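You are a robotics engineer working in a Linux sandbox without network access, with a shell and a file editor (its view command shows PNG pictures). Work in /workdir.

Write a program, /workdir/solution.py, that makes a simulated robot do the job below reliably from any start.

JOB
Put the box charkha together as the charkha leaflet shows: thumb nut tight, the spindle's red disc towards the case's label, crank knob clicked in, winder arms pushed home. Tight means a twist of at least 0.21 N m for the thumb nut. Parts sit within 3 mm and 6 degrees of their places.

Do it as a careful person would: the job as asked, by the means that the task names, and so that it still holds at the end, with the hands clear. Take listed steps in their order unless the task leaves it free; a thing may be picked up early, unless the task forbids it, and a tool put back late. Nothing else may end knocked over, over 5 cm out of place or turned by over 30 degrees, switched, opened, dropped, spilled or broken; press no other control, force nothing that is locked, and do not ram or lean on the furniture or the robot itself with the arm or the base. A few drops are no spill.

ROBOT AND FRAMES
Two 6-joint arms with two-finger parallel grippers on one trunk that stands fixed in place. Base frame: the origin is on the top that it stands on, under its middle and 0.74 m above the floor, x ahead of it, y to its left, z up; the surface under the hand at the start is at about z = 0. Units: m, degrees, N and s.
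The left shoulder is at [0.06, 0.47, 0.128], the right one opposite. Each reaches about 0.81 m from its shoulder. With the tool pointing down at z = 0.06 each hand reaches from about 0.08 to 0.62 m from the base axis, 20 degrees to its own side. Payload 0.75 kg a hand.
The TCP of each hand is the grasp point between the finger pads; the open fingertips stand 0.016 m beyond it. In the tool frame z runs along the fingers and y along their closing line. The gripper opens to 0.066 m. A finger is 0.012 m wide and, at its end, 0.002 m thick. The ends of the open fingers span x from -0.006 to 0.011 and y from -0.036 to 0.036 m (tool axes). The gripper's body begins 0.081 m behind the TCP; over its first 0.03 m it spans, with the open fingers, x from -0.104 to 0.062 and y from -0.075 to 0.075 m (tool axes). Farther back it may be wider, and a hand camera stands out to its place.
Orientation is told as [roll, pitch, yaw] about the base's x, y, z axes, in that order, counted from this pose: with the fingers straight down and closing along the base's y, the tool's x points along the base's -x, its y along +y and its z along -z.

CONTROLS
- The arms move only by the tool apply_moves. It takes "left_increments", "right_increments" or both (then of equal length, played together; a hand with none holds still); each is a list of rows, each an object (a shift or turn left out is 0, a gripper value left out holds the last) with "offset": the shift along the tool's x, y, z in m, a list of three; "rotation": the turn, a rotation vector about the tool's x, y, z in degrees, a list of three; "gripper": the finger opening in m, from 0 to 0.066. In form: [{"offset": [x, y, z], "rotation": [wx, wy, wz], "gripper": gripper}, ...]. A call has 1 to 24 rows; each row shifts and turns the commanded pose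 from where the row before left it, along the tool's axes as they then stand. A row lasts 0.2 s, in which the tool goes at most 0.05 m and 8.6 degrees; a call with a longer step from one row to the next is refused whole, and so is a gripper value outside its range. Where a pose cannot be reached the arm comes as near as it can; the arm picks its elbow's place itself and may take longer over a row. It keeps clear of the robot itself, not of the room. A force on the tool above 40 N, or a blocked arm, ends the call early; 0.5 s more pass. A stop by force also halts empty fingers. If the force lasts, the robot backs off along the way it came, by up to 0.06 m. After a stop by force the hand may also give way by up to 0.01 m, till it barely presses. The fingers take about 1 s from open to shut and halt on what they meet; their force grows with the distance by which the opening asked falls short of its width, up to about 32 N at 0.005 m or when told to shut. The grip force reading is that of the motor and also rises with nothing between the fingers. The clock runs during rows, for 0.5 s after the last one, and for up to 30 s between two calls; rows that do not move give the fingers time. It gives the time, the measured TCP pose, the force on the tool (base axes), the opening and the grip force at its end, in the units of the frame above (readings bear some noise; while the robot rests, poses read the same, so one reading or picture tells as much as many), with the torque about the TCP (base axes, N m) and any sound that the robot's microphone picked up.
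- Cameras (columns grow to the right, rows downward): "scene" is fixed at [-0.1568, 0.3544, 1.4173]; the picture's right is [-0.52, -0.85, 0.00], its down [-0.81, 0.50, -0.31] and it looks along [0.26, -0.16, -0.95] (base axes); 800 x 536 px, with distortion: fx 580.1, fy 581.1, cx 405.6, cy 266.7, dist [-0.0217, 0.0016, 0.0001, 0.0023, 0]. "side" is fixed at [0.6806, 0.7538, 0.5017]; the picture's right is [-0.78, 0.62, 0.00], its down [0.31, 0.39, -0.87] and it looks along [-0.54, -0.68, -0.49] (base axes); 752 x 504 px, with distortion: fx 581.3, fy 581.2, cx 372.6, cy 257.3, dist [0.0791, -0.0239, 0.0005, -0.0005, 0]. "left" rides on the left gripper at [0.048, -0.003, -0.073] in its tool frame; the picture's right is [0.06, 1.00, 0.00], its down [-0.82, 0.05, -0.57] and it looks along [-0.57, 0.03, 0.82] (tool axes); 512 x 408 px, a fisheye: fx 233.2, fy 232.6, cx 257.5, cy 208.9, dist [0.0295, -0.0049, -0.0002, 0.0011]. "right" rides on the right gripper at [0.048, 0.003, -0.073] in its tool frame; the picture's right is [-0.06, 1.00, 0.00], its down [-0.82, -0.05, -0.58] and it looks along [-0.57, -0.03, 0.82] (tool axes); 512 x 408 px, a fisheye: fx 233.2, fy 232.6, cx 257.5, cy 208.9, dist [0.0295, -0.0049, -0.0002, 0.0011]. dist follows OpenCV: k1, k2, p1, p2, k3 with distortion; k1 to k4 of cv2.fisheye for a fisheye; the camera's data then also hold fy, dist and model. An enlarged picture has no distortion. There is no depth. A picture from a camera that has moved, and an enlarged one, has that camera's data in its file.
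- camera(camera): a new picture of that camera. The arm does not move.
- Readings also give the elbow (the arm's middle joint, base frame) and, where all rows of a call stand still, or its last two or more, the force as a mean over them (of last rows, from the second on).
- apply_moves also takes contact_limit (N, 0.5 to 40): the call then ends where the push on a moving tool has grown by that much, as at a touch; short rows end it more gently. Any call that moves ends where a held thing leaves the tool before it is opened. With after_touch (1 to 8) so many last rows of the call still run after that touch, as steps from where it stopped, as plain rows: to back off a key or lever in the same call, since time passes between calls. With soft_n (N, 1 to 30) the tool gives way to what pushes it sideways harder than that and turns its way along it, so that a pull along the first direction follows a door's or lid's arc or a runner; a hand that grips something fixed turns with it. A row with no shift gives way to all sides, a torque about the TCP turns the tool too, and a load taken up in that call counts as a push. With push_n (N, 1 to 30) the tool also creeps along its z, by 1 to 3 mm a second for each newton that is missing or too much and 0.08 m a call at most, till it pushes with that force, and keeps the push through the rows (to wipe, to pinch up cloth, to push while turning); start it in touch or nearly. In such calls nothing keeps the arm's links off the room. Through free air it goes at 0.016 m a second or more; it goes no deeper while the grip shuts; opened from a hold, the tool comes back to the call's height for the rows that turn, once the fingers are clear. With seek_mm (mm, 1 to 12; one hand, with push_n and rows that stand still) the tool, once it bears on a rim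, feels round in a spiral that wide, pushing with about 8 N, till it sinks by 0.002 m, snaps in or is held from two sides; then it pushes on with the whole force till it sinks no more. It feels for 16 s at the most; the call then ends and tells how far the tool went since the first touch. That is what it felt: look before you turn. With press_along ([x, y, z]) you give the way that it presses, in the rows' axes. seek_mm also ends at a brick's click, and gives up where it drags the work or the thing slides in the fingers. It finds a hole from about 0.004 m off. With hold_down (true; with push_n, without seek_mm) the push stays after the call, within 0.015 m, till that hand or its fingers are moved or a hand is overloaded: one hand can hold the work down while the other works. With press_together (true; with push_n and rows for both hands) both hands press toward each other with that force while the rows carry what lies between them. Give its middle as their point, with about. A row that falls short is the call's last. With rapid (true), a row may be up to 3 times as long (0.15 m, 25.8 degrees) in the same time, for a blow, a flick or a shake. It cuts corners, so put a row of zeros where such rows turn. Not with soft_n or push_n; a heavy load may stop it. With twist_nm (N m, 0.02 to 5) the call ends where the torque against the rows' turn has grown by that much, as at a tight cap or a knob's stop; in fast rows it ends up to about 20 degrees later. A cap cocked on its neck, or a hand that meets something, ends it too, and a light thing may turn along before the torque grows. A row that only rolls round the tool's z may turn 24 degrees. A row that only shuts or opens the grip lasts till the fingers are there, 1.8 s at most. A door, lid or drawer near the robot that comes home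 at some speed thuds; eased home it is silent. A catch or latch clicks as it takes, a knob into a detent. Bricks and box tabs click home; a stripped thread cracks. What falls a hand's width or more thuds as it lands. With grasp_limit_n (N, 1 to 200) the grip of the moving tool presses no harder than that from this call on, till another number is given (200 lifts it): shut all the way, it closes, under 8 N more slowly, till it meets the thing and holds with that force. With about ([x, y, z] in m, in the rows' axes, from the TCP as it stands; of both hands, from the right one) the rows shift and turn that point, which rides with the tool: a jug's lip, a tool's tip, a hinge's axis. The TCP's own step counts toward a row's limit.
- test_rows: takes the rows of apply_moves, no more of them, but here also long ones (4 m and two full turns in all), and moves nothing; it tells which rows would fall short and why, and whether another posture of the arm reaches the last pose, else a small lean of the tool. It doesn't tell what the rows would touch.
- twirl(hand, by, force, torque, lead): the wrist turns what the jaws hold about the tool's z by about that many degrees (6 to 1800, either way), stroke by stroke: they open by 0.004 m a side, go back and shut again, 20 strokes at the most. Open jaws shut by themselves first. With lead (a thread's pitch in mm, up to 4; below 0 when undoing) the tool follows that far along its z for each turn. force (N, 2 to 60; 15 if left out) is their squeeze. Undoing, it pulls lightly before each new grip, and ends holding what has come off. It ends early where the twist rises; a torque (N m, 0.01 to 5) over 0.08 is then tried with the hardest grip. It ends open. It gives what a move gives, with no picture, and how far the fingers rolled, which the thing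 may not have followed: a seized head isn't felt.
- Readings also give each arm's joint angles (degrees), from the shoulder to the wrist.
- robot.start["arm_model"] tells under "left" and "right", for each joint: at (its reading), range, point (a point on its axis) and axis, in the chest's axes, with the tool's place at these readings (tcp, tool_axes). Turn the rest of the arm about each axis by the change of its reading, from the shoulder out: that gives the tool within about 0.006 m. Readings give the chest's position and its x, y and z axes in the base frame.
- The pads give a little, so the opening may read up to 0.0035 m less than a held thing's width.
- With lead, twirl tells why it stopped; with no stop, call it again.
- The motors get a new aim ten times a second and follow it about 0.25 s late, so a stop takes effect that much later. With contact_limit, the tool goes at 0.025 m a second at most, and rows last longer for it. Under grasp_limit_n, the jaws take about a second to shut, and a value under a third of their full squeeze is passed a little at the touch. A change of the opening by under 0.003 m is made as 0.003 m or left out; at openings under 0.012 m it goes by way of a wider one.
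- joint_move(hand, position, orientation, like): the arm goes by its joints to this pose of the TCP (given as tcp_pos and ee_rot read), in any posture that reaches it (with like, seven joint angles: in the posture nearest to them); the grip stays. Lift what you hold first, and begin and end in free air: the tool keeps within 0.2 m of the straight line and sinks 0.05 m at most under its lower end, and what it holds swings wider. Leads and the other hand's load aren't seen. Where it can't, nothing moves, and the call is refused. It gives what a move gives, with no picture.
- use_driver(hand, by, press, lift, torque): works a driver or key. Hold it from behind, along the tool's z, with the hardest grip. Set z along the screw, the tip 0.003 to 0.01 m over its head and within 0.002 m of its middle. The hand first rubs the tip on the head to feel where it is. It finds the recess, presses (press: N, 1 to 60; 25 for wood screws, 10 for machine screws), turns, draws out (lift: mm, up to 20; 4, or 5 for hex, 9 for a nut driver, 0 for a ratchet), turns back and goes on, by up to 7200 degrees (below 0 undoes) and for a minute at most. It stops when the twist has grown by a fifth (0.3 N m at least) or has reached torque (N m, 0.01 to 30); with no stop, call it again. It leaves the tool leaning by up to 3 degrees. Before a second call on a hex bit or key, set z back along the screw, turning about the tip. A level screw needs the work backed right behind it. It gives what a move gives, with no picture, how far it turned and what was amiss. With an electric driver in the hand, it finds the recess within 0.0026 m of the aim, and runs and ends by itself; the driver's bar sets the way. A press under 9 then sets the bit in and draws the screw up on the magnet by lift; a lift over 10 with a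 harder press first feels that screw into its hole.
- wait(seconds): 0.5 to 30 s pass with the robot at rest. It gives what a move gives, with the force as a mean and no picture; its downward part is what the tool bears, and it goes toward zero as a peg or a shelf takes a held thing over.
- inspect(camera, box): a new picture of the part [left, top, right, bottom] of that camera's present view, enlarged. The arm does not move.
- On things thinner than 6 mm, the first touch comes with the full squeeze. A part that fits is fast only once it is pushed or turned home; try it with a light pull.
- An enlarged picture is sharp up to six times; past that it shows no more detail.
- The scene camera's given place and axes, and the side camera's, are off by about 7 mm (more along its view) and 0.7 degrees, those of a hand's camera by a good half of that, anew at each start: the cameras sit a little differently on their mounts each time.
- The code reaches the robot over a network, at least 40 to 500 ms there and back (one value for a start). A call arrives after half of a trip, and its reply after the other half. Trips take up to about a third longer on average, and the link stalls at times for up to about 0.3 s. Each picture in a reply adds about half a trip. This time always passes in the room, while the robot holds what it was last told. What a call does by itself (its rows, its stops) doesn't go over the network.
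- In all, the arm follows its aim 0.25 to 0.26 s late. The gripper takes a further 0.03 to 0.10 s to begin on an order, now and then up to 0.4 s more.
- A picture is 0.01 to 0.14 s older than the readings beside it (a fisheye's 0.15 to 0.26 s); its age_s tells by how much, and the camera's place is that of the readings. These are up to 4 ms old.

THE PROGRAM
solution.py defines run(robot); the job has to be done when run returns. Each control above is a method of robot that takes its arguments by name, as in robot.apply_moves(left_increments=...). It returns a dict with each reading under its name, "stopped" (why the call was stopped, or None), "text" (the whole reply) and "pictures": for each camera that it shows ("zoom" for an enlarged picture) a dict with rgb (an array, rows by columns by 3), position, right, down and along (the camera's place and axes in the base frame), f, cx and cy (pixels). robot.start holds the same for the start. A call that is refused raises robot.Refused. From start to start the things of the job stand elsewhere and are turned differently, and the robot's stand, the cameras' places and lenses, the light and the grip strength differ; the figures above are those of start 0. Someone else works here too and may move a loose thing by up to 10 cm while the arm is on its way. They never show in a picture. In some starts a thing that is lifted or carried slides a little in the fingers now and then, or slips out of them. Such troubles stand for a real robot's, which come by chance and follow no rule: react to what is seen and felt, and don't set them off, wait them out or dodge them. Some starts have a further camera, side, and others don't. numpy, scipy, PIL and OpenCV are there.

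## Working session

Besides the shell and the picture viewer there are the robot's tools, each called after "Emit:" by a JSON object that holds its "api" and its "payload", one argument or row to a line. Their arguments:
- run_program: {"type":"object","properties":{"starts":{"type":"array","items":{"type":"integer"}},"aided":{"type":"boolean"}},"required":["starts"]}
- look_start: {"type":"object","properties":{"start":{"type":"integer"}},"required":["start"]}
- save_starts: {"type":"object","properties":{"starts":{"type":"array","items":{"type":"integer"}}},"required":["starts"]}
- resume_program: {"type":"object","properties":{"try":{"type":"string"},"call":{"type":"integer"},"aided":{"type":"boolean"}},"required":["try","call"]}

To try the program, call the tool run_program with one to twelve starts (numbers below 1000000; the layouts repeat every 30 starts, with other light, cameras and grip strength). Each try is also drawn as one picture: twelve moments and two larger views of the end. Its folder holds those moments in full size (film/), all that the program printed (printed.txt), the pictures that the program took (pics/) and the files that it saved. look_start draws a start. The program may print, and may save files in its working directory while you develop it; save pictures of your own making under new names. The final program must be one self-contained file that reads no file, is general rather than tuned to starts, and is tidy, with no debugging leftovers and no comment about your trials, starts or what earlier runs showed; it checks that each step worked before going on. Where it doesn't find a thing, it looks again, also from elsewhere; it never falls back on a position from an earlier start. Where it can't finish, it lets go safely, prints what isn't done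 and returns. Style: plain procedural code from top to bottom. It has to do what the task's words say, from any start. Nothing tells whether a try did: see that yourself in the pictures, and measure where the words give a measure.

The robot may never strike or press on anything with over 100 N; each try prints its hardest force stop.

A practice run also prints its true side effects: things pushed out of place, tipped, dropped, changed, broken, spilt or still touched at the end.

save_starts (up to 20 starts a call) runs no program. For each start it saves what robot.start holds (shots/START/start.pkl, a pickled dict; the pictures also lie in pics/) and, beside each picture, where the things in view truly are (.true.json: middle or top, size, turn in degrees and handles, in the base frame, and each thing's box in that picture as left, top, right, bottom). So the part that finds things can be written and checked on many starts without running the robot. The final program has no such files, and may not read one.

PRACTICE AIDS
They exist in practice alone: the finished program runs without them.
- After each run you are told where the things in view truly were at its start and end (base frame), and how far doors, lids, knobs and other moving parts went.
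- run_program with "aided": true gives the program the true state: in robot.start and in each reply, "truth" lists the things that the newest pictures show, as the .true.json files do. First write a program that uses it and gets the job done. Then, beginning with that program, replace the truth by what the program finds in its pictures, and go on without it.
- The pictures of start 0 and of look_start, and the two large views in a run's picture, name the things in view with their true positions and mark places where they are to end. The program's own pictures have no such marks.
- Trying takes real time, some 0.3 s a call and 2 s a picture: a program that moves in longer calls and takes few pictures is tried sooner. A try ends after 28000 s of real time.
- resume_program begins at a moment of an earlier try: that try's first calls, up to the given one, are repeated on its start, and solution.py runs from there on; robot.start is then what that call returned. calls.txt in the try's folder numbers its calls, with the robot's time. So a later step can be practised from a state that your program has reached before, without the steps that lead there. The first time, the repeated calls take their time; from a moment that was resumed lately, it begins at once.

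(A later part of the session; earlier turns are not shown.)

View /workdir/runs/003_start0/film.png

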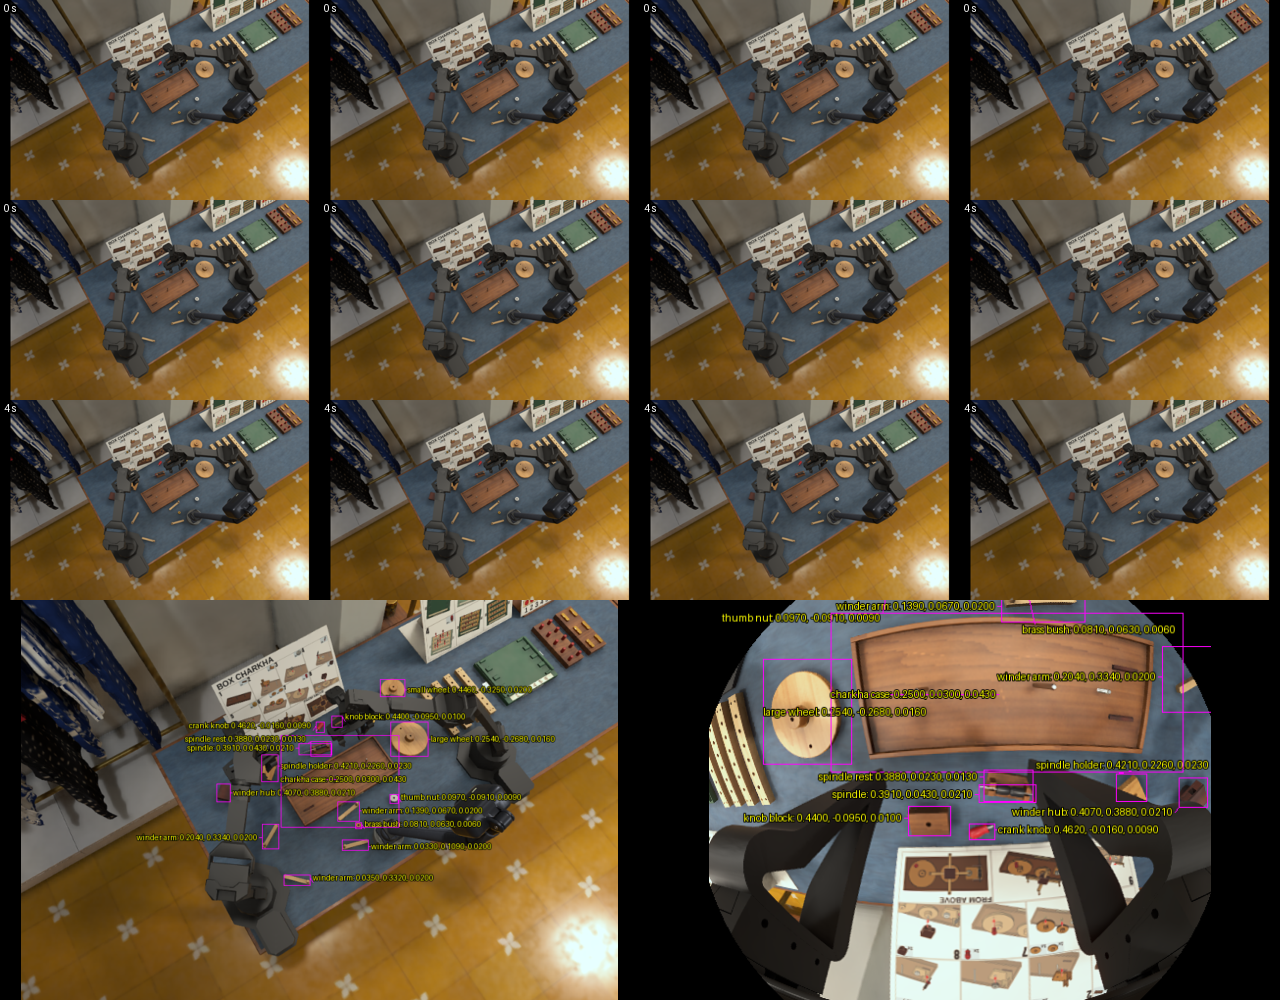

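View /workdir/runs/003_start0/leaf.png

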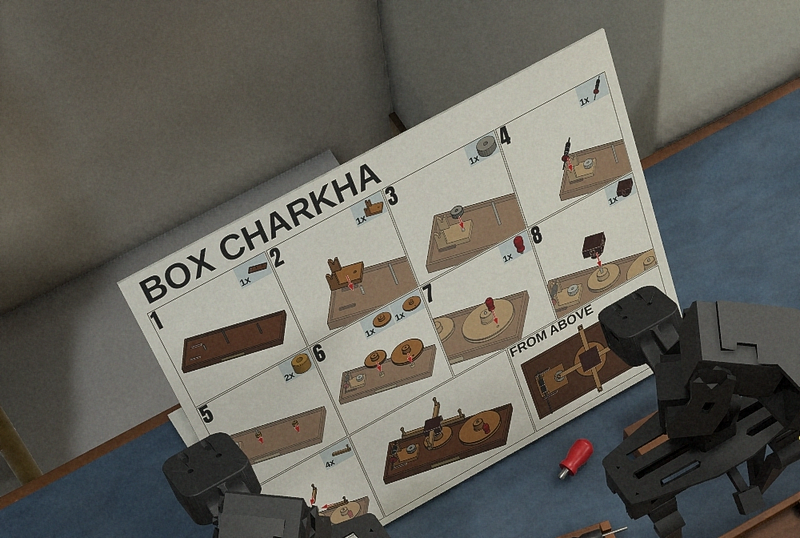

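View /workdir/runs/003_start0/leafr2.png

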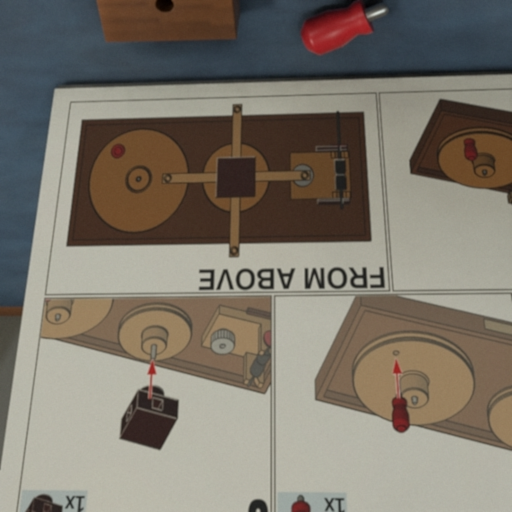

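View /workdir/runs/003_start0/case_side.png

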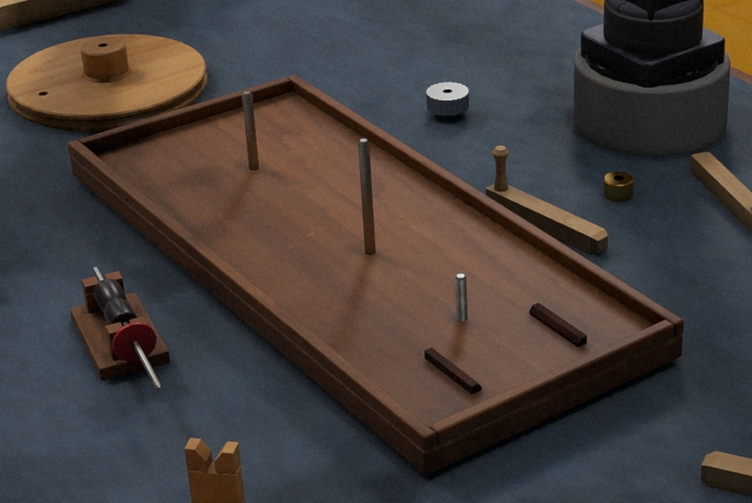

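View /workdir/runs/003_start0/parts_side.png

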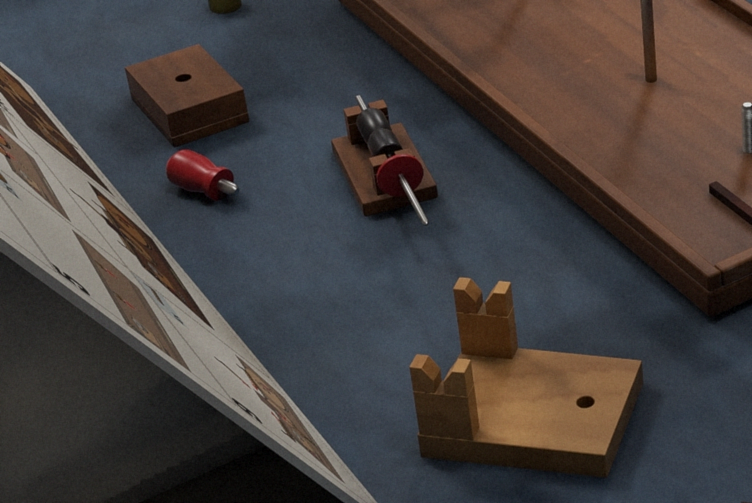

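View /workdir/runs/003_start0/case.png

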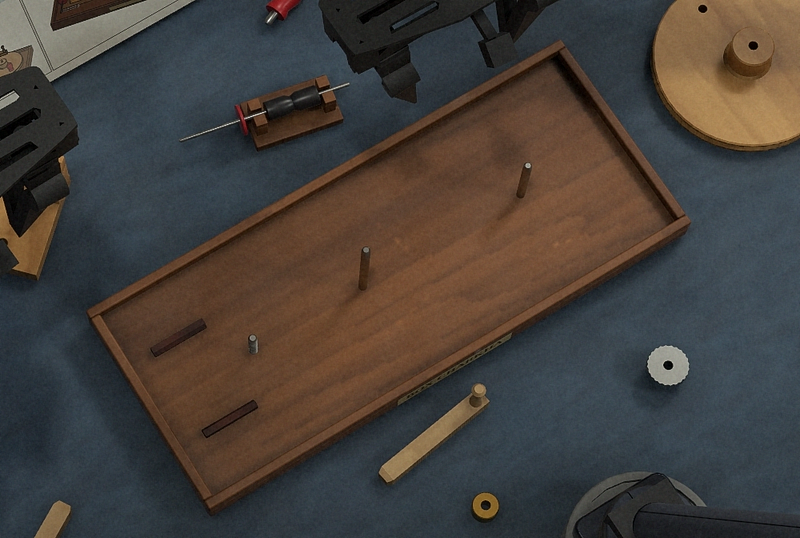

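```bash
cd /workdir; mkdir -p dev; cat > dev/truth.py <<'EOF'
import json,pickle,glob,numpy as np
def truth(s):
    out={}
    for f in sorted(glob.glob(f'/workdir/shots/{s}/pics/*.true.json')):
        for t in json.load(open(f))['things']:
            out[(t['name'],tuple(t['centre']))]=t
    return sorted(out.values(),key=lambda t:t['name'])
def start(s): return pickle.load(open(f'/workdir/shots/{s}/start.pkl','rb'))
EOF
cd dev; python3 -c "
from truth import *
import collections
D=collections.defaultdict(list)
for s in range(40):
    T=truth(s)
    st=start(s)
    print(s,len(T),list(st['pictures']), st['pictures']['scene']['position'], st['pictures']['scene']['f'],st['pictures']['scene']['rgb'].shape, st['pictures']['left']['f'],st['pictures']['left']['rgb'].shape, st['pictures']['left']['model'], st['left_tcp_pos'],st['right_tcp_pos'], st['arm_model']['left']['point'][1], st['chest position'])
    for t in T: D[t['name']].append((s,t))
for n in D:
    if n in ('charkha case','crank knob','spindle','spindle rest','knob block'):
        print(n)
        for s,t in D[n]:
            if s<32: print('  ',s,t['centre'],t['size'],t['yaw'],t['tilt'],t['foot_top_z'], {k:v for k,v in t.items() if k not in ('name','centre','size','yaw','tilt','foot_top_z','box')})
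print(D.keys())
"
```

```text
0 16 ['scene', 'right', 'left', 'side'] [-0.1568  0.3544  1.4173] 580.1 (536, 800, 3) 233.2 (408, 512, 3) fisheye [0.3075, 0.2843, 0.2827] [0.2869, -0.0155, 0.2122] [0.06, 0.47, 0.0] [-0.0001, 0.0001, 0.1279]
1 16 ['scene', 'right', 'left', 'side'] [ 0.0432 -0.1071  1.1928] 544.7 (536, 800, 3) 233.2 (408, 512, 3) fisheye [0.3225, 0.4311, 0.3238] [0.3949, -0.4696, 0.2023] [0.06, 0.47, 0.0] [0.0, 0.0001, 0.128]
2 16 ['scene', 'right', 'left', 'side'] [ 0.0485 -0.0734  1.0444] 570.1 (536, 800, 3) 233.2 (408, 512, 3) fisheye [0.3598, 0.2843, 0.2625] [0.3488, -0.0421, 0.2114] [0.06, 0.47, 0.0] [0.0, -0.0, 0.1282]
3 16 ['scene', 'right', 'left', 'side'] [-0.1685 -0.2077  1.3459] 712.2 (536, 800, 3) 233.2 (408, 512, 3) fisheye [0.2969, 0.1925, 0.2969] [0.3361, -0.1033, 0.2469] [0.06, 0.47, 0.0] [-0.0001, -0.0, 0.128]
4 16 ['scene', 'right', 'left', 'side'] [-0.0809  0.0392  1.0821] 522.1 (536, 800, 3) 233.2 (408, 512, 3) fisheye [0.337, 0.1052, 0.2398] [0.359, -0.2115, 0.2138] [0.06, 0.47, 0.0] [0.0, -0.0001, 0.128]
5 16 ['scene', 'right', 'left', 'side'] [0.083  0.2227 1.1353] 409.9 (536, 800, 3) 233.2 (408, 512, 3) fisheye [0.274, 0.2249, 0.3139] [0.2857, -0.0311, 0.2119] [0.06, 0.47, 0.0] [0.0001, -0.0001, 0.1278]
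6 16 ['scene', 'right', 'left', 'side'] [ 0.0515 -0.2281  1.1759] 607.3 (536, 800, 3) 233.2 (408, 512, 3) fisheye [0.2645, 0.3246, 0.3273] [0.3945, -0.4695, 0.2021] [0.06, 0.47, 0.0] [0.0002, 0.0002, 0.1279]
7 16 ['scene', 'right', 'left', 'side'] [ 0.6727 -0.0353  1.3922] 712.2 (536, 800, 3) 233.2 (408, 512, 3) fisheye [0.3682, 0.1966, 0.2135] [0.278, -0.0738, 0.254] [0.06, 0.47, 0.0] [-0.0001, 0.0, 0.1281]
8 16 ['scene', 'right', 'left', 'side'] [ 0.6443 -0.0361  1.0525] 573.0 (536, 800, 3) 233.2 (408, 512, 3) fisheye [0.3043, 0.181, 0.2689] [0.3237, -0.139, 0.2477] [0.06, 0.47, 0.0] [-0.0001, -0.0, 0.128]
9 16 ['scene', 'right', 'left', 'side'] [ 0.0913 -0.222   1.0371] 495.4 (536, 800, 3) 233.2 (408, 512, 3) fisheye [0.3159, 0.16, 0.2784] [0.3382, -0.0956, 0.2122] [0.06, 0.47, 0.0] [0.0002, 0.0001, 0.128]
10 16 ['scene', 'right', 'left', 'side'] [0.4224 0.2446 1.425 ] 712.2 (536, 800, 3) 233.2 (408, 512, 3) fisheye [0.2877, 0.2076, 0.3079] [0.3422, -0.0771, 0.2119] [0.06, 0.47, 0.0] [-0.0001, 0.0, 0.128]
11 16 ['scene', 'right', 'left', 'side'] [0.4222 0.9385 0.3396] 712.2 (536, 800, 3) 233.2 (408, 512, 3) fisheye [0.3306, 0.123, 0.2135] [0.2659, -0.1093, 0.2129] [0.06, 0.47, 0.0] [0.0001, 0.0001, 0.1281]
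12 16 ['scene', 'right', 'left', 'side'] [-0.0291  0.0604  1.118 ] 614.0 (536, 800, 3) 233.2 (408, 512, 3) fisheye [0.2777, 0.2201, 0.301] [0.3445, -0.0687, 0.2117] [0.06, 0.47, 0.0] [-0.0001, 0.0001, 0.128]
13 16 ['scene', 'right', 'left', 'side'] [-0.0575 -0.0489  1.4562] 712.2 (536, 800, 3) 233.2 (408, 512, 3) fisheye [0.3429, 0.2386, 0.2145] [0.2702, -0.0967, 0.2131] [0.06, 0.47, 0.0] [-0.0001, 0.0, 0.1278]
14 16 ['scene', 'right', 'left', 'side'] [ 0.031  -0.0403  1.079 ] 496.3 (536, 800, 3) 233.2 (408, 512, 3) fisheye [0.3141, 0.2765, 0.2739] [0.3507, -0.0273, 0.2138] [0.06, 0.47, 0.0] [0.0001, 0.0001, 0.1281]
15 16 ['scene', 'right', 'left', 'side'] [0.0361 0.2493 1.0843] 650.5 (536, 800, 3) 233.2 (408, 512, 3) fisheye [0.3063, 0.1783, 0.2526] [0.3373, -0.0995, 0.2128] [0.06, 0.47, 0.0] [-0.0001, -0.0, 0.1281]
16 16 ['scene', 'right', 'left', 'side'] [ 0.2741 -0.8918  0.5642] 675.0 (536, 800, 3) 233.2 (408, 512, 3) fisheye [0.3288, 0.1277, 0.2132] [0.3065, -0.1747, 0.2659] [0.06, 0.47, 0.0] [-0.0, -0.0003, 0.1279]
17 16 ['scene', 'right', 'left', 'side'] [0.5565 0.1489 1.0744] 646.5 (536, 800, 3) 233.2 (408, 512, 3) fisheye [0.3764, 0.18, 0.213] [0.3203, -0.1466, 0.2594] [0.06, 0.47, 0.0] [0.0001, -0.0001, 0.128]
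18 16 ['scene', 'right', 'left', 'side'] [0.0357 0.3435 1.1132] 450.4 (536, 800, 3) 233.2 (408, 512, 3) fisheye [0.3256, 0.136, 0.2134] [0.3247, -0.137, 0.2547] [0.06, 0.47, 0.0] [-0.0, 0.0001, 0.1279]
19 16 ['scene', 'right', 'left', 'side'] [0.3674 0.2311 1.4573] 712.2 (536, 800, 3) 233.2 (408, 512, 3) fisheye [0.3516, 0.2981, 0.2142] [0.3406, -0.0874, 0.2125] [0.06, 0.47, 0.0] [-0.0001, -0.0, 0.128]
20 16 ['scene', 'right', 'left', 'side'] [-0.0616 -0.0745  1.1152] 634.1 (536, 800, 3) 233.2 (408, 512, 3) fisheye [0.3754, 0.3034, 0.2438] [0.3496, -0.0296, 0.2116] [0.06, 0.47, 0.0] [-0.0002, -0.0001, 0.1279]
21 16 ['scene', 'right', 'left', 'side'] [0.1211 0.3586 1.0415] 542.5 (536, 800, 3) 233.2 (408, 512, 3) fisheye [0.2806, 0.2174, 0.3106] [0.3434, -0.0765, 0.235] [0.06, 0.47, 0.0] [0.0001, -0.0001, 0.128]
22 16 ['scene', 'right', 'left', 'side'] [-0.4671 -0.6308  1.0531] 711.6 (536, 800, 3) 233.2 (408, 512, 3) fisheye [0.3378, 0.1015, 0.2347] [0.3757, -0.1801, 0.2135] [0.06, 0.47, 0.0] [0.0, 0.0001, 0.1278]
23 16 ['scene', 'right', 'left', 'side'] [0.6141 0.0942 1.3853] 683.3 (536, 800, 3) 233.2 (408, 512, 3) fisheye [0.3271, 0.133, 0.213] [0.3281, -0.1279, 0.2135] [0.06, 0.47, 0.0] [0.0, -0.0001, 0.128]
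24 16 ['scene', 'right', 'left', 'side'] [0.552  0.1643 1.0908] 547.7 (536, 800, 3) 233.2 (408, 512, 3) fisheye [0.3262, 0.1344, 0.2137] [0.3373, -0.097, 0.2126] [0.06, 0.47, 0.0] [-0.0001, 0.0, 0.1281]
25 16 ['scene', 'right', 'left', 'side'] [-0.1486 -0.1386  1.0612] 545.6 (536, 800, 3) 233.2 (408, 512, 3) fisheye [0.3409, 0.242, 0.214] [0.2872, -0.014, 0.2326] [0.06, 0.47, 0.0] [0.0001, -0.0001, 0.1281]
26 16 ['scene', 'right', 'left', 'side'] [0.4714 0.0271 1.4377] 712.2 (536, 800, 3) 233.2 (408, 512, 3) fisheye [0.368, 0.1972, 0.2132] [0.3363, -0.103, 0.2131] [0.06, 0.47, 0.0] [0.0001, -0.0001, 0.128]
27 16 ['scene', 'right', 'left', 'side'] [0.025  0.0774 1.1086] 574.0 (536, 800, 3) 233.2 (408, 512, 3) fisheye [0.2859, 0.21, 0.3149] [0.3456, -0.064, 0.2118] [0.06, 0.47, 0.0] [0.0001, 0.0001, 0.128]
28 16 ['scene', 'right', 'left', 'side'] [0.4338 0.0787 1.4237] 712.2 (536, 800, 3) 233.2 (408, 512, 3) fisheye [0.3125, 0.1667, 0.2725] [0.3345, -0.1084, 0.2455] [0.06, 0.47, 0.0] [-0.0, -0.0002, 0.1279]
29 16 ['scene', 'right', 'left', 'side'] [0.581  0.0692 1.4173] 712.2 (536, 800, 3) 233.2 (408, 512, 3) fisheye [0.3352, 0.1109, 0.2497] [0.3039, -0.1799, 0.2618] [0.06, 0.47, 0.0] [-0.0, -0.0001, 0.1279]
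30 16 ['scene', 'right', 'left', 'side'] [-0.0152 -0.0717  1.1298] 582.5 (536, 800, 3) 233.2 (408, 512, 3) fisheye [0.3187, 0.2712, 0.2683] [0.2874, -0.0023, 0.2121] [0.06, 0.47, 0.0] [-0.0001, -0.0, 0.1279]
31 16 ['scene', 'right', 'left', 'side'] [0.2064 0.2098 1.2229] 712.2 (536, 800, 3) 233.2 (408, 512, 3) fisheye [0.2653, 0.3858, 0.2991] [0.3949, -0.4694, 0.2021] [0.06, 0.47, 0.0] [0.0001, 0.0001, 0.128]
32 16 ['scene', 'right', 'left', 'side'] [-9.2000e-03 -8.0000e-04  1.0398e+00] 608.5 (536, 800, 3) 233.2 (408, 512, 3) fisheye [0.3339, 0.2522, 0.2693] [0.3485, -0.0425, 0.2113] [0.06, 0.47, 0.0] [0.0, 0.0, 0.1279]
33 16 ['scene', 'right', 'left', 'side'] [0.5028 0.1758 1.3796] 712.2 (536, 800, 3) 233.2 (408, 512, 3) fisheye [0.3239, 0.139, 0.2131] [0.3438, -0.0717, 0.2118] [0.06, 0.47, 0.0] [0.0002, 0.0001, 0.1279]
34 16 ['scene', 'right', 'left', 'side'] [-0.2279 -0.3943  0.9192] 586.8 (536, 800, 3) 233.2 (408, 512, 3) fisheye [0.3771, 0.1788, 0.2134] [0.315, -0.1576, 0.2137] [0.06, 0.47, 0.0] [0.0002, -0.0001, 0.128]
35 16 ['scene', 'right', 'left', 'side'] [-0.1929  0.1804  1.0782] 494.4 (536, 800, 3) 233.2 (408, 512, 3) fisheye [0.373, 0.289, 0.2365] [0.3404, -0.0869, 0.2123] [0.06, 0.47, 0.0] [-0.0, -0.0002, 0.128]
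36 16 ['scene', 'right', 'left', 'side'] [-0.0192 -0.0539  1.1846] 621.9 (536, 800, 3) 233.2 (408, 512, 3) fisheye [0.4059, 0.3825, 0.2622] [0.3946, -0.4693, 0.2022] [0.06, 0.47, 0.0] [0.0002, 0.0001, 0.128]
37 16 ['scene', 'right', 'left', 'side'] [ 0.6681 -0.0961  1.3893] 687.2 (536, 800, 3) 233.2 (408, 512, 3) fisheye [0.2976, 0.1922, 0.2763] [0.3371, -0.0994, 0.2122] [0.06, 0.47, 0.0] [-0.0, 0.0, 0.1279]
38 16 ['scene', 'right', 'left', 'side'] [0.4807 0.1106 1.101 ] 547.3 (536, 800, 3) 233.2 (408, 512, 3) fisheye [0.2989, 0.1895, 0.26] [0.2792, -0.0675, 0.2126] [0.06, 0.47, 0.0] [-0.0001, -0.0002, 0.1277]
39 16 ['scene', 'right', 'left', 'side'] [ 0.5147 -0.0893  1.0827] 575.9 (536, 800, 3) 233.2 (408, 512, 3) fisheye [0.3141, 0.1631, 0.2676] [0.3325, -0.1139, 0.2126] [0.06, 0.47, 0.0] [0.0, -0.0001, 0.128]
charkha case
   0 [0.25, 0.03, 0.043] [0.38, 0.16, 0.086] -90.0 0 [0.0, 0.086] {}
   2 [0.25, 0.03, 0.043] [0.38, 0.16, 0.086] -90.0 0 [0.0, 0.086] {}
   3 [0.25, 0.03, 0.043] [0.38, 0.16, 0.086] -90.0 0 [0.0, 0.086] {}
   4 [0.25, 0.03, 0.043] [0.38, 0.16, 0.086] -90.0 0 [0.0, 0.086] {}
   5 [0.3, 0.08, 0.043] [0.38, 0.16, 0.086] -90.0 0 [0.0, 0.086] {}
   7 [0.25, 0.03, 0.043] [0.38, 0.16, 0.086] -90.0 0 [0.0, 0.086] {}
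   8 [0.25, 0.03, 0.043] [0.38, 0.16, 0.086] -90.0 0 [0.0, 0.086] {}
   9 [0.3, 0.03, 0.043] [0.38, 0.16, 0.086] -90.0 0 [0.0, 0.086] {}
   10 [0.25, 0.03, 0.043] [0.38, 0.16, 0.086] -90.0 0 [0.0, 0.086] {}
   11 [0.3, 0.03, 0.043] [0.38, 0.16, 0.086] -90.0 0 [0.0, 0.086] {}
   12 [0.3, 0.08, 0.043] [0.38, 0.16, 0.086] -90.0 0 [0.0, 0.086] {}
   13 [0.3, 0.03, 0.043] [0.38, 0.16, 0.086] -90.0 0 [0.0, 0.086] {}
   14 [0.3, 0.08, 0.043] [0.38, 0.16, 0.086] -90.0 0 [0.0, 0.086] {}
   15 [0.25, 0.03, 0.043] [0.38, 0.16, 0.086] -90.0 0 [0.0, 0.086] {}
   16 [0.25, 0.03, 0.043] [0.38, 0.16, 0.086] -90.0 0 [0.0, 0.086] {}
   17 [0.25, 0.03, 0.043] [0.38, 0.16, 0.086] -90.0 0 [0.0, 0.086] {}
   18 [0.3, 0.08, 0.043] [0.38, 0.16, 0.086] -90.0 0 [0.0, 0.086] {}
   19 [0.3, 0.08, 0.043] [0.38, 0.16, 0.086] -90.0 0 [0.0, 0.086] {}
   20 [0.25, 0.03, 0.043] [0.38, 0.16, 0.086] -90.0 0 [0.0, 0.086] {}
   21 [0.3, 0.08, 0.043] [0.38, 0.16, 0.086] -90.0 0 [0.0, 0.086] {}
   22 [0.25, 0.03, 0.043] [0.38, 0.16, 0.086] -90.0 0 [0.0, 0.086] {}
   23 [0.25, 0.03, 0.043] [0.38, 0.16, 0.086] -90.0 0 [0.0, 0.086] {}
   24 [0.25, 0.03, 0.043] [0.38, 0.16, 0.086] -90.0 0 [0.0, 0.086] {}
   25 [0.25, 0.08, 0.043] [0.38, 0.16, 0.086] -90.0 0 [0.0, 0.086] {}
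   26 [0.25, 0.03, 0.043] [0.38, 0.16, 0.086] -90.0 0 [0.0, 0.086] {}
   27 [0.25, 0.03, 0.043] [0.38, 0.16, 0.086] -90.0 0 [0.0, 0.086] {}
   28 [0.3, 0.03, 0.043] [0.38, 0.16, 0.086] -90.0 0 [0.0, 0.086] {}
   29 [0.25, 0.03, 0.043] [0.38, 0.16, 0.086] -90.0 0 [0.0, 0.086] {}
   30 [0.25, 0.03, 0.043] [0.38, 0.16, 0.086] -90.0 0 [0.0, 0.086] {}
crank knob
   0 [0.462, -0.016, 0.009] [0.018, 0.018, 0.041] 44.0 86 [-0.003, 0.02] {}
   1 [0.414, 0.094, 0.009] [0.018, 0.018, 0.041] 100.0 86 [-0.003, 0.02] {}
   2 [0.46, 0.094, 0.009] [0.018, 0.018, 0.041] -40.0 86 [-0.003, 0.02] {}
   3 [0.465, 0.012, 0.009] [0.018, 0.018, 0.041] -12.0 86 [-0.003, 0.02] {}
   4 [0.406, -0.044, 0.009] [0.018, 0.018, 0.041] 93.0 86 [-0.002, 0.019] {}
   5 [0.515, 0.19, 0.009] [0.018, 0.018, 0.041] 116.0 86 [-0.003, 0.02] {}
   6 [0.403, 0.022, 0.009] [0.018, 0.018, 0.041] 70.0 86 [-0.003, 0.02] {}
   7 [0.438, -0.138, 0.009] [0.018, 0.018, 0.041] 0.0 86 [-0.002, 0.019] {}
   8 [0.37, -0.042, 0.009] [0.018, 0.018, 0.041] 129.0 86 [-0.003, 0.02] {}
   9 [0.402, -0.318, 0.009] [0.018, 0.018, 0.041] -176.0 86 [-0.002, 0.019] {}
   10 [0.248, -0.182, 0.009] [0.018, 0.018, 0.041] 66.0 86 [-0.003, 0.02] {}
   11 [0.454, -0.113, 0.009] [0.018, 0.018, 0.041] 89.0 86 [-0.002, 0.019] {}
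   12 [0.33, -0.179, 0.009] [0.018, 0.018, 0.041] -155.0 86 [-0.002, 0.019] {}
   13 [0.189, -0.008, 0.009] [0.018, 0.018, 0.041] -146.0 86 [-0.003, 0.02] {}
   14 [0.191, -0.078, 0.009] [0.018, 0.018, 0.041] 8.0 86 [-0.002, 0.019] {}
   15 [0.383, -0.077, 0.009] [0.018, 0.018, 0.041] -77.0 86 [-0.002, 0.019] {}
   16 [0.452, -0.175, 0.009] [0.018, 0.018, 0.041] 7.0 86 [-0.003, 0.02] {}
   17 [0.455, 0.181, 0.009] [0.018, 0.018, 0.041] 43.0 86 [-0.003, 0.02] {}
   18 [0.512, -0.127, 0.009] [0.018, 0.018, 0.041] -57.0 86 [-0.003, 0.02] {}
   19 [0.401, -0.125, 0.009] [0.018, 0.018, 0.041] -155.0 86 [-0.003, 0.02] {}
   20 [0.451, -0.036, 0.009] [0.018, 0.018, 0.041] 55.0 86 [-0.003, 0.02] {}
   21 [0.441, -0.043, 0.009] [0.018, 0.018, 0.041] 112.0 86 [-0.003, 0.02] {}
   22 [0.428, -0.047, 0.009] [0.018, 0.018, 0.041] 97.0 86 [-0.003, 0.02] {}
   23 [0.449, 0.061, 0.009] [0.018, 0.018, 0.041] 62.0 86 [-0.002, 0.019] {}
   24 [0.372, -0.051, 0.009] [0.018, 0.018, 0.041] -54.0 86 [-0.002, 0.019] {}
   25 [0.452, 0.123, 0.009] [0.018, 0.018, 0.041] -128.0 86 [-0.002, 0.019] {}
   26 [0.332, -0.277, 0.009] [0.018, 0.018, 0.041] -46.0 86 [-0.002, 0.019] {}
   27 [0.435, -0.1, 0.009] [0.018, 0.018, 0.041] 33.0 86 [-0.002, 0.019] {}
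   28 [0.477, -0.141, 0.009] [0.018, 0.018, 0.041] -111.0 86 [-0.003, 0.02] {}
   29 [0.143, -0.136, 0.009] [0.018, 0.018, 0.041] 166.0 86 [-0.003, 0.02] {}
   30 [0.462, -0.016, 0.009] [0.018, 0.018, 0.041] 44.0 86 [-0.003, 0.02] {}
   31 [0.414, 0.094, 0.009] [0.018, 0.018, 0.041] 100.0 86 [-0.003, 0.02] {}
knob block
   0 [0.44, -0.095, 0.01] [0.06, 0.04, 0.02] -90.0 0 [0.0, 0.02] {}
   2 [0.44, -0.095, 0.01] [0.06, 0.04, 0.02] -90.0 0 [0.0, 0.02] {}
   3 [0.44, -0.095, 0.01] [0.06, 0.04, 0.02] -90.0 0 [0.0, 0.02] {}
   4 [0.436, -0.069, 0.01] [0.06, 0.04, 0.02] -94.0 0 [0.0, 0.02] {}
   5 [0.49, -0.045, 0.01] [0.06, 0.04, 0.02] -90.0 0 [0.0, 0.02] {}
   8 [0.44, -0.095, 0.01] [0.06, 0.04, 0.02] -90.0 0 [0.0, 0.02] {}
   9 [0.49, -0.095, 0.01] [0.06, 0.04, 0.02] -90.0 0 [0.0, 0.02] {}
   10 [0.44, -0.095, 0.01] [0.06, 0.04, 0.02] -90.0 0 [0.0, 0.02] {}
   11 [0.49, -0.095, 0.01] [0.06, 0.04, 0.02] -90.0 0 [0.0, 0.02] {}
   12 [0.49, -0.045, 0.01] [0.06, 0.04, 0.02] -90.0 0 [0.0, 0.02] {}
   13 [0.49, -0.095, 0.01] [0.06, 0.04, 0.02] -90.0 0 [0.0, 0.02] {}
   14 [0.49, -0.045, 0.01] [0.06, 0.04, 0.02] -90.0 0 [0.0, 0.02] {}
   15 [0.411, -0.055, 0.01] [0.06, 0.04, 0.02] -81.0 0 [0.0, 0.02] {}
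   17 [0.44, -0.095, 0.01] [0.06, 0.04, 0.02] -90.0 0 [0.0, 0.02] {}
   18 [0.49, -0.045, 0.01] [0.06, 0.04, 0.02] -90.0 0 [0.0, 0.02] {}
   19 [0.49, -0.045, 0.01] [0.06, 0.04, 0.02] -90.0 0 [0.0, 0.02] {}
   20 [0.44, -0.095, 0.01] [0.06, 0.04, 0.02] -90.0 0 [0.0, 0.02] {}
   21 [0.49, -0.045, 0.01] [0.06, 0.04, 0.02] -90.0 0 [0.0, 0.02] {}
   22 [0.434, -0.094, 0.01] [0.06, 0.04, 0.02] -97.0 0 [0.0, 0.02] {}
   23 [0.44, -0.095, 0.01] [0.06, 0.04, 0.02] -90.0 0 [0.0, 0.02] {}
   24 [0.44, -0.095, 0.01] [0.06, 0.04, 0.02] -90.0 0 [0.0, 0.02] {}
   25 [0.44, -0.045, 0.01] [0.06, 0.04, 0.02] -90.0 0 [0.0, 0.02] {}
   26 [0.44, -0.095, 0.01] [0.06, 0.04, 0.02] -90.0 0 [0.0, 0.02] {}
   27 [0.391, -0.079, 0.01] [0.06, 0.04, 0.02] -61.0 0 [0.0, 0.02] {}
   28 [0.476, -0.097, 0.01] [0.06, 0.04, 0.02] -103.0 0 [0.0, 0.02] {}
   29 [0.44, -0.095, 0.01] [0.06, 0.04, 0.02] -90.0 0 [0.0, 0.02] {}
   30 [0.44, -0.095, 0.01] [0.06, 0.04, 0.02] -90.0 0 [0.0, 0.02] {}
spindle
   0 [0.391, 0.043, 0.021] [0.022, 0.124, 0.022] 169.0 15 [0.008, 0.035] {}
   1 [0.43, 0.204, 0.021] [0.022, 0.124, 0.022] -173.0 15 [0.008, 0.035] {}
   2 [0.395, 0.024, 0.021] [0.022, 0.124, 0.022] 171.0 15 [0.008, 0.035] {}
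   3 [0.4, 0.051, 0.021] [0.022, 0.124, 0.022] 160.0 15 [0.008, 0.035] {}
   4 [0.395, 0.072, 0.021] [0.022, 0.124, 0.022] 158.0 15 [0.008, 0.035] {}
   5 [0.421, 0.103, 0.021] [0.022, 0.124, 0.022] -179.0 15 [0.008, 0.035] {}
   6 [0.466, 0.072, 0.021] [0.022, 0.124, 0.022] -174.0 15 [0.008, 0.035] {}
   7 [0.423, 0.063, 0.021] [0.022, 0.124, 0.022] -158.0 15 [0.008, 0.035] {}
   8 [0.377, 0.065, 0.021] [0.022, 0.124, 0.022] -169.0 15 [0.008, 0.035] {}
   9 [0.475, 0.067, 0.021] [0.022, 0.124, 0.022] 150.0 15 [0.008, 0.035] {}
   10 [0.386, 0.043, 0.021] [0.022, 0.124, 0.022] 177.0 15 [0.008, 0.035] {}
   11 [0.431, 0.023, 0.021] [0.022, 0.124, 0.022] 177.0 15 [0.008, 0.035] {}
   12 [0.478, 0.088, 0.021] [0.022, 0.124, 0.022] 166.0 15 [0.008, 0.035] {}
   13 [0.427, 0.055, 0.021] [0.022, 0.124, 0.022] 172.0 15 [0.008, 0.035] {}
   14 [0.429, 0.033, 0.021] [0.022, 0.124, 0.022] 168.0 15 [0.008, 0.035] {}
   15 [0.443, 0.058, 0.021] [0.022, 0.124, 0.022] 180.0 15 [0.008, 0.035] {}
   16 [0.415, 0.096, 0.021] [0.022, 0.124, 0.022] -170.0 15 [0.008, 0.035] {}
   17 [0.409, 0.055, 0.021] [0.022, 0.124, 0.022] 156.0 15 [0.008, 0.035] {}
   18 [0.449, 0.116, 0.021] [0.022, 0.124, 0.022] 166.0 15 [0.008, 0.035] {}
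   19 [0.462, 0.094, 0.021] [0.022, 0.124, 0.022] -163.0 15 [0.008, 0.035] {}
   20 [0.386, 0.163, 0.021] [0.022, 0.124, 0.022] 176.0 15 [0.008, 0.035] {}
   21 [0.458, 0.156, 0.021] [0.022, 0.124, 0.022] 171.0 15 [0.008, 0.035] {}
   22 [0.402, 0.066, 0.021] [0.022, 0.124, 0.022] 157.0 15 [0.008, 0.035] {}
   23 [0.375, 0.034, 0.021] [0.022, 0.124, 0.022] 177.0 15 [0.008, 0.035] {}
   24 [0.405, 0.061, 0.021] [0.022, 0.124, 0.022] 154.0 15 [0.008, 0.035] {}
   25 [0.374, 0.018, 0.021] [0.022, 0.124, 0.022] -178.0 15 [0.008, 0.035] {}
   26 [0.42, 0.055, 0.021] [0.022, 0.124, 0.022] -156.0 15 [0.008, 0.035] {}
   27 [0.384, 0.11, 0.021] [0.022, 0.124, 0.022] -169.0 15 [0.008, 0.035] {}
   28 [0.427, 0.068, 0.021] [0.022, 0.124, 0.022] 173.0 15 [0.008, 0.035] {}
   29 [0.397, 0.09, 0.021] [0.022, 0.124, 0.022] 151.0 15 [0.008, 0.035] {}
   30 [0.391, 0.043, 0.021] [0.022, 0.124, 0.022] 169.0 15 [0.008, 0.035] {}
   31 [0.43, 0.204, 0.021] [0.022, 0.124, 0.022] -173.0 15 [0.008, 0.035] {}
spindle rest
   0 [0.388, 0.023, 0.013] [0.064, 0.036, 0.025] -101.0 0 [0.0, 0.025] {}
   2 [0.392, 0.005, 0.013] [0.064, 0.036, 0.025] -99.0 0 [0.0, 0.025] {}
   3 [0.394, 0.032, 0.013] [0.064, 0.036, 0.025] -110.0 0 [0.0, 0.025] {}
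   4 [0.388, 0.054, 0.013] [0.064, 0.036, 0.025] -112.0 0 [0.0, 0.025] {}
   5 [0.422, 0.083, 0.013] [0.064, 0.036, 0.025] -89.0 0 [0.0, 0.025] {}
   7 [0.431, 0.045, 0.013] [0.064, 0.036, 0.025] -68.0 0 [0.0, 0.025] {}
   8 [0.382, 0.045, 0.013] [0.064, 0.036, 0.025] -79.0 0 [0.0, 0.025] {}
   9 [0.465, 0.05, 0.013] [0.064, 0.036, 0.025] -120.0 0 [0.0, 0.025] {}
   10 [0.385, 0.023, 0.013] [0.064, 0.036, 0.025] -93.0 0 [0.0, 0.025] {}
   11 [0.43, 0.003, 0.013] [0.064, 0.036, 0.025] -93.0 0 [0.0, 0.025] {}
   12 [0.474, 0.068, 0.013] [0.064, 0.036, 0.025] -104.0 0 [0.0, 0.025] {}
   13 [0.425, 0.035, 0.013] [0.064, 0.036, 0.025] -98.0 0 [0.0, 0.025] {}
   14 [0.425, 0.013, 0.013] [0.064, 0.036, 0.025] -102.0 0 [0.0, 0.025] {}
   15 [0.443, 0.038, 0.013] [0.064, 0.036, 0.025] -90.0 0 [0.0, 0.025] {}
   16 [0.418, 0.076, 0.013] [0.064, 0.036, 0.025] -80.0 0 [0.0, 0.025] {}
   17 [0.401, 0.036, 0.013] [0.064, 0.036, 0.025] -114.0 0 [0.0, 0.025] {}
   18 [0.444, 0.097, 0.013] [0.064, 0.036, 0.025] -104.0 0 [0.0, 0.025] {}
   19 [0.469, 0.075, 0.013] [0.064, 0.036, 0.025] -73.0 0 [0.0, 0.025] {}
   20 [0.386, 0.143, 0.013] [0.064, 0.036, 0.025] -94.0 0 [0.0, 0.025] {}
   21 [0.455, 0.136, 0.013] [0.064, 0.036, 0.025] -99.0 0 [0.0, 0.025] {}
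   22 [0.395, 0.047, 0.013] [0.064, 0.036, 0.025] -113.0 0 [0.0, 0.025] {}
   23 [0.375, 0.014, 0.013] [0.064, 0.036, 0.025] -93.0 0 [0.0, 0.025] {}
   24 [0.397, 0.043, 0.013] [0.064, 0.036, 0.025] -116.0 0 [0.0, 0.025] {}
   25 [0.375, -0.002, 0.013] [0.064, 0.036, 0.025] -88.0 0 [0.0, 0.025] {}
   26 [0.428, 0.037, 0.013] [0.064, 0.036, 0.025] -66.0 0 [0.0, 0.025] {}
   27 [0.389, 0.09, 0.013] [0.064, 0.036, 0.025] -79.0 0 [0.0, 0.025] {}
   28 [0.425, 0.048, 0.013] [0.064, 0.036, 0.025] -97.0 0 [0.0, 0.025] {}
   29 [0.387, 0.073, 0.013] [0.064, 0.036, 0.025] -119.0 0 [0.0, 0.025] {}
   30 [0.388, 0.023, 0.013] [0.064, 0.036, 0.025] -101.0 0 [0.0, 0.025] {}
dict_keys(['brass bush', 'charkha case', 'crank knob', 'knob block', 'large wheel', 'small wheel', 'spindle', 'spindle holder', 'spindle rest', 'thumb nut', 'winder arm', 'winder hub', 'dobby lag', 'charkha leaflet'])
```

```bash
cd /workdir/dev; python3 -c "
from truth import *
from PIL import Image, ImageDraw
for k in range(3):
    W=Image.new('RGB',(4*500,3*335))
    for i in range(10):
        s=k*10+i
        im=Image.fromarray(start(s)['pictures']['scene']['rgb']).resize((500,335))
        ImageDraw.Draw(im).text((3,3),str(s),fill='yellow')
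        W.paste(im,((i%4)*500,(i//4)*335))
    W.save(f'm{k}.png')
for s in (1,6,7):
    for t in truth(s): print(s,t)
"
```

```text
1 {'name': 'brass bush', 'centre': [0.509, 0.169, 0.006], 'size': [0.018, 0.018, 0.012], 'yaw': 54.0, 'tilt': 0, 'foot_top_z': [0.0, 0.012], 'box': [177, 291, 189, 301]}
1 {'name': 'brass bush', 'centre': [0.128, 0.151, 0.006], 'size': [0.018, 0.018, 0.012], 'yaw': 6.0, 'tilt': 0, 'foot_top_z': [0.0, 0.012], 'box': [418, 285, 429, 295]}
1 {'name': 'crank knob', 'centre': [0.414, 0.094, 0.009], 'size': [0.018, 0.018, 0.041], 'yaw': 100.0, 'tilt': 86, 'foot_top_z': [-0.003, 0.02], 'box': [240, 271, 264, 285]}
1 {'name': 'dobby lag', 'centre': [0.335, -0.44, 0.009], 'size': [0.216, 0.026, 0.018], 'yaw': 0.0, 'tilt': 0, 'foot_top_z': [0.0, 0.018], 'box': [272, 205, 359, 211]}
1 {'name': 'dobby lag', 'centre': [0.335, -0.384, 0.009], 'size': [0.216, 0.026, 0.018], 'yaw': 0.0, 'tilt': 0, 'foot_top_z': [0.0, 0.018], 'box': [269, 210, 360, 215]}
1 {'name': 'dobby lag', 'centre': [0.335, -0.328, 0.009], 'size': [0.216, 0.026, 0.018], 'yaw': 0.0, 'tilt': 0, 'foot_top_z': [0.0, 0.018], 'box': [266, 214, 360, 221]}
1 {'name': 'large wheel', 'centre': [0.152, -0.12, 0.016], 'size': [0.128, 0.128, 0.032], 'yaw': -52.0, 'tilt': 0, 'foot_top_z': [0.0, 0.032], 'box': [365, 231, 430, 257]}
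1 {'name': 'small wheel', 'centre': [0.379, -0.115, 0.02], 'size': [0.088, 0.088, 0.04], 'yaw': -28.0, 'tilt': 0, 'foot_top_z': [0.0, 0.04], 'box': [263, 228, 307, 252]}
1 {'name': 'spindle', 'centre': [0.43, 0.204, 0.021], 'size': [0.022, 0.124, 0.022], 'yaw': -173.0, 'tilt': 15, 'foot_top_z': [0.008, 0.035], 'box': [221, 280, 236, 309]}
1 {'name': 'spindle holder', 'centre': [0.445, 0.352, 0.023], 'size': [0.076, 0.058, 0.046], 'yaw': 175.0, 'tilt': 0, 'foot_top_z': [0.0, 0.046], 'box': [157, 307, 233, 360]}
1 {'name': 'thumb nut', 'centre': [0.173, 0.087, 0.009], 'size': [0.028, 0.028, 0.017], 'yaw': 128.0, 'tilt': 0, 'foot_top_z': [0.0, 0.017], 'box': [385, 269, 402, 282]}
1 {'name': 'winder arm', 'centre': [0.271, 0.469, 0.02], 'size': [0.088, 0.012, 0.039], 'yaw': -69.0, 'tilt': 0, 'foot_top_z': [0.0, 0.039], 'box': [310, 345, 344, 409]}
1 {'name': 'winder arm', 'centre': [0.475, 0.578, 0.02], 'size': [0.088, 0.012, 0.039], 'yaw': 98.0, 'tilt': 0, 'foot_top_z': [0.0, 0.039], 'box': [85, 417, 123, 482]}
1 {'name': 'winder arm', 'centre': [0.197, 0.544, 0.02], 'size': [0.088, 0.012, 0.039], 'yaw': 105.0, 'tilt': 0, 'foot_top_z': [0.0, 0.039], 'box': [379, 396, 418, 451]}
1 {'name': 'winder arm', 'centre': [0.396, 0.603, 0.02], 'size': [0.088, 0.012, 0.039], 'yaw': 56.0, 'tilt': 0, 'foot_top_z': [0.0, 0.039], 'box': [139, 431, 224, 495]}
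1 {'name': 'winder hub', 'centre': [0.49, 0.479, 0.021], 'size': [0.05, 0.05, 0.042], 'yaw': -172.0, 'tilt': 0, 'foot_top_z': [0.0, 0.042], 'box': [93, 353, 154, 407]}
6 {'name': 'brass bush', 'centre': [0.091, 0.081, 0.006], 'size': [0.018, 0.018, 0.012], 'yaw': -163.0, 'tilt': 0, 'foot_top_z': [0.0, 0.012], 'box': [439, 307, 446, 315]}
6 {'name': 'brass bush', 'centre': [0.419, -0.094, 0.006], 'size': [0.018, 0.018, 0.012], 'yaw': -34.0, 'tilt': 0, 'foot_top_z': [0.0, 0.012], 'box': [348, 268, 354, 273]}
6 {'name': 'crank knob', 'centre': [0.403, 0.022, 0.009], 'size': [0.018, 0.018, 0.041], 'yaw': 70.0, 'tilt': 86, 'foot_top_z': [-0.003, 0.02], 'box': [335, 279, 343, 287]}
6 {'name': 'dobby lag', 'centre': [0.335, -0.484, 0.009], 'size': [0.216, 0.026, 0.018], 'yaw': 0.0, 'tilt': 0, 'foot_top_z': [0.0, 0.018], 'box': [389, 227, 452, 242]}
6 {'name': 'dobby lag', 'centre': [0.335, -0.428, 0.009], 'size': [0.216, 0.026, 0.018], 'yaw': 0.0, 'tilt': 0, 'foot_top_z': [0.0, 0.018], 'box': [382, 232, 447, 247]}
6 {'name': 'dobby lag', 'centre': [0.335, -0.54, 0.009], 'size': [0.216, 0.026, 0.018], 'yaw': 0.0, 'tilt': 0, 'foot_top_z': [0.0, 0.018], 'box': [394, 223, 456, 237]}
6 {'name': 'large wheel', 'centre': [0.207, -0.211, 0.016], 'size': [0.128, 0.128, 0.032], 'yaw': -89.0, 'tilt': 0, 'foot_top_z': [0.0, 0.032], 'box': [431, 257, 455, 277]}
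6 {'name': 'small wheel', 'centre': [0.364, -0.244, 0.02], 'size': [0.088, 0.088, 0.04], 'yaw': -76.0, 'tilt': 0, 'foot_top_z': [0.0, 0.04], 'box': [373, 244, 401, 261]}
6 {'name': 'spindle', 'centre': [0.466, 0.072, 0.021], 'size': [0.022, 0.124, 0.022], 'yaw': -174.0, 'tilt': 15, 'foot_top_z': [0.008, 0.035], 'box': [303, 275, 319, 292]}
6 {'name': 'spindle holder', 'centre': [0.448, 0.264, 0.023], 'size': [0.076, 0.058, 0.046], 'yaw': -111.0, 'tilt': 0, 'foot_top_z': [0.0, 0.046], 'box': [263, 301, 302, 328]}
6 {'name': 'thumb nut', 'centre': [0.166, 0.023, 0.009], 'size': [0.028, 0.028, 0.017], 'yaw': 156.0, 'tilt': 0, 'foot_top_z': [0.0, 0.017]}
6 {'name': 'winder arm', 'centre': [0.553, 0.39, 0.02], 'size': [0.088, 0.012, 0.039], 'yaw': 149.0, 'tilt': 0, 'foot_top_z': [0.0, 0.039], 'box': [208, 323, 228, 341]}
6 {'name': 'winder arm', 'centre': [0.316, 0.34, 0.02], 'size': [0.088, 0.012, 0.039], 'yaw': -131.0, 'tilt': 0, 'foot_top_z': [0.0, 0.039], 'box': [299, 323, 336, 346]}
6 {'name': 'winder arm', 'centre': [0.215, 0.404, 0.02], 'size': [0.088, 0.012, 0.039], 'yaw': 98.0, 'tilt': 0, 'foot_top_z': [0.0, 0.039], 'box': [338, 349, 354, 372]}
6 {'name': 'winder arm', 'centre': [0.512, 0.156, 0.02], 'size': [0.088, 0.012, 0.039], 'yaw': -85.0, 'tilt': 0, 'foot_top_z': [0.0, 0.039], 'box': [273, 281, 290, 306]}
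6 {'name': 'winder hub', 'centre': [0.433, 0.365, 0.021], 'size': [0.05, 0.05, 0.042], 'yaw': 108.0, 'tilt': 0, 'foot_top_z': [0.0, 0.042], 'box': [254, 317, 281, 341]}
7 {'name': 'brass bush', 'centre': [0.333, -0.242, 0.006], 'size': [0.018, 0.018, 0.012], 'yaw': 48.0, 'tilt': 0, 'foot_top_z': [0.0, 0.012], 'box': [440, 386, 456, 404]}
7 {'name': 'brass bush', 'centre': [0.465, -0.026, 0.006], 'size': [0.018, 0.018, 0.012], 'yaw': -18.0, 'tilt': 0, 'foot_top_z': [0.0, 0.012], 'box': [457, 299, 470, 310]}
7 {'name': 'charkha case', 'centre': [0.25, 0.03, 0.043], 'size': [0.38, 0.16, 0.086], 'yaw': -90.0, 'tilt': 0, 'foot_top_z': [0.0, 0.086], 'box': [265, 252, 415, 387]}
7 {'name': 'charkha leaflet', 'centre': [0.592, 0.055, 0.133], 'size': [0.42, 0.193, 0.265], 'yaw': -89.0, 'tilt': 0, 'foot_top_z': [0.0, 0.265], 'box': [406, 97, 657, 344]}
7 {'name': 'crank knob', 'centre': [0.438, -0.138, 0.009], 'size': [0.018, 0.018, 0.041], 'yaw': 0.0, 'tilt': 86, 'foot_top_z': [-0.002, 0.019], 'box': [470, 332, 500, 347]}
7 {'name': 'large wheel', 'centre': [0.093, -0.268, 0.016], 'size': [0.128, 0.128, 0.032], 'yaw': 164.0, 'tilt': 0, 'foot_top_z': [0.0, 0.032], 'box': [167, 443, 291, 459]}
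7 {'name': 'small wheel', 'centre': [0.504, -0.317, 0.02], 'size': [0.088, 0.088, 0.04], 'yaw': 152.0, 'tilt': 0, 'foot_top_z': [0.0, 0.04], 'box': [578, 367, 668, 417]}
7 {'name': 'spindle', 'centre': [0.423, 0.063, 0.021], 'size': [0.022, 0.124, 0.022], 'yaw': -158.0, 'tilt': 15, 'foot_top_z': [0.008, 0.035], 'box': [386, 267, 444, 290]}
7 {'name': 'spindle holder', 'centre': [0.402, 0.204, 0.023], 'size': [0.076, 0.058, 0.046], 'yaw': 11.0, 'tilt': 0, 'foot_top_z': [0.0, 0.046], 'box': [343, 236, 398, 273]}
7 {'name': 'spindle rest', 'centre': [0.431, 0.045, 0.013], 'size': [0.064, 0.036, 0.025], 'yaw': -68.0, 'tilt': 0, 'foot_top_z': [0.0, 0.025], 'box': [401, 273, 446, 303]}
7 {'name': 'thumb nut', 'centre': [0.37, -0.055, 0.009], 'size': [0.028, 0.028, 0.017], 'yaw': 141.0, 'tilt': 0, 'foot_top_z': [0.0, 0.017], 'box': [402, 311, 422, 329]}
7 {'name': 'winder arm', 'centre': [0.095, 0.164, 0.02], 'size': [0.088, 0.012, 0.039], 'yaw': -133.0, 'tilt': 0, 'foot_top_z': [0.0, 0.039], 'box': [168, 279, 195, 307]}
7 {'name': 'winder arm', 'centre': [0.105, 0.269, 0.02], 'size': [0.088, 0.012, 0.039], 'yaw': -134.0, 'tilt': 0, 'foot_top_z': [0.0, 0.039], 'box': [170, 256, 197, 281]}
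7 {'name': 'winder arm', 'centre': [0.281, 0.384, 0.02], 'size': [0.088, 0.012, 0.039], 'yaw': -20.0, 'tilt': 0, 'foot_top_z': [0.0, 0.039], 'box': [271, 220, 302, 241]}
7 {'name': 'winder arm', 'centre': [0.114, 0.002, 0.02], 'size': [0.088, 0.012, 0.039], 'yaw': 129.0, 'tilt': 0, 'foot_top_z': [0.0, 0.039], 'box': [190, 305, 194, 332]}
7 {'name': 'winder hub', 'centre': [0.481, 0.391, 0.021], 'size': [0.05, 0.05, 0.042], 'yaw': 8.0, 'tilt': 0, 'foot_top_z': [0.0, 0.042], 'box': [359, 205, 393, 231]}
```

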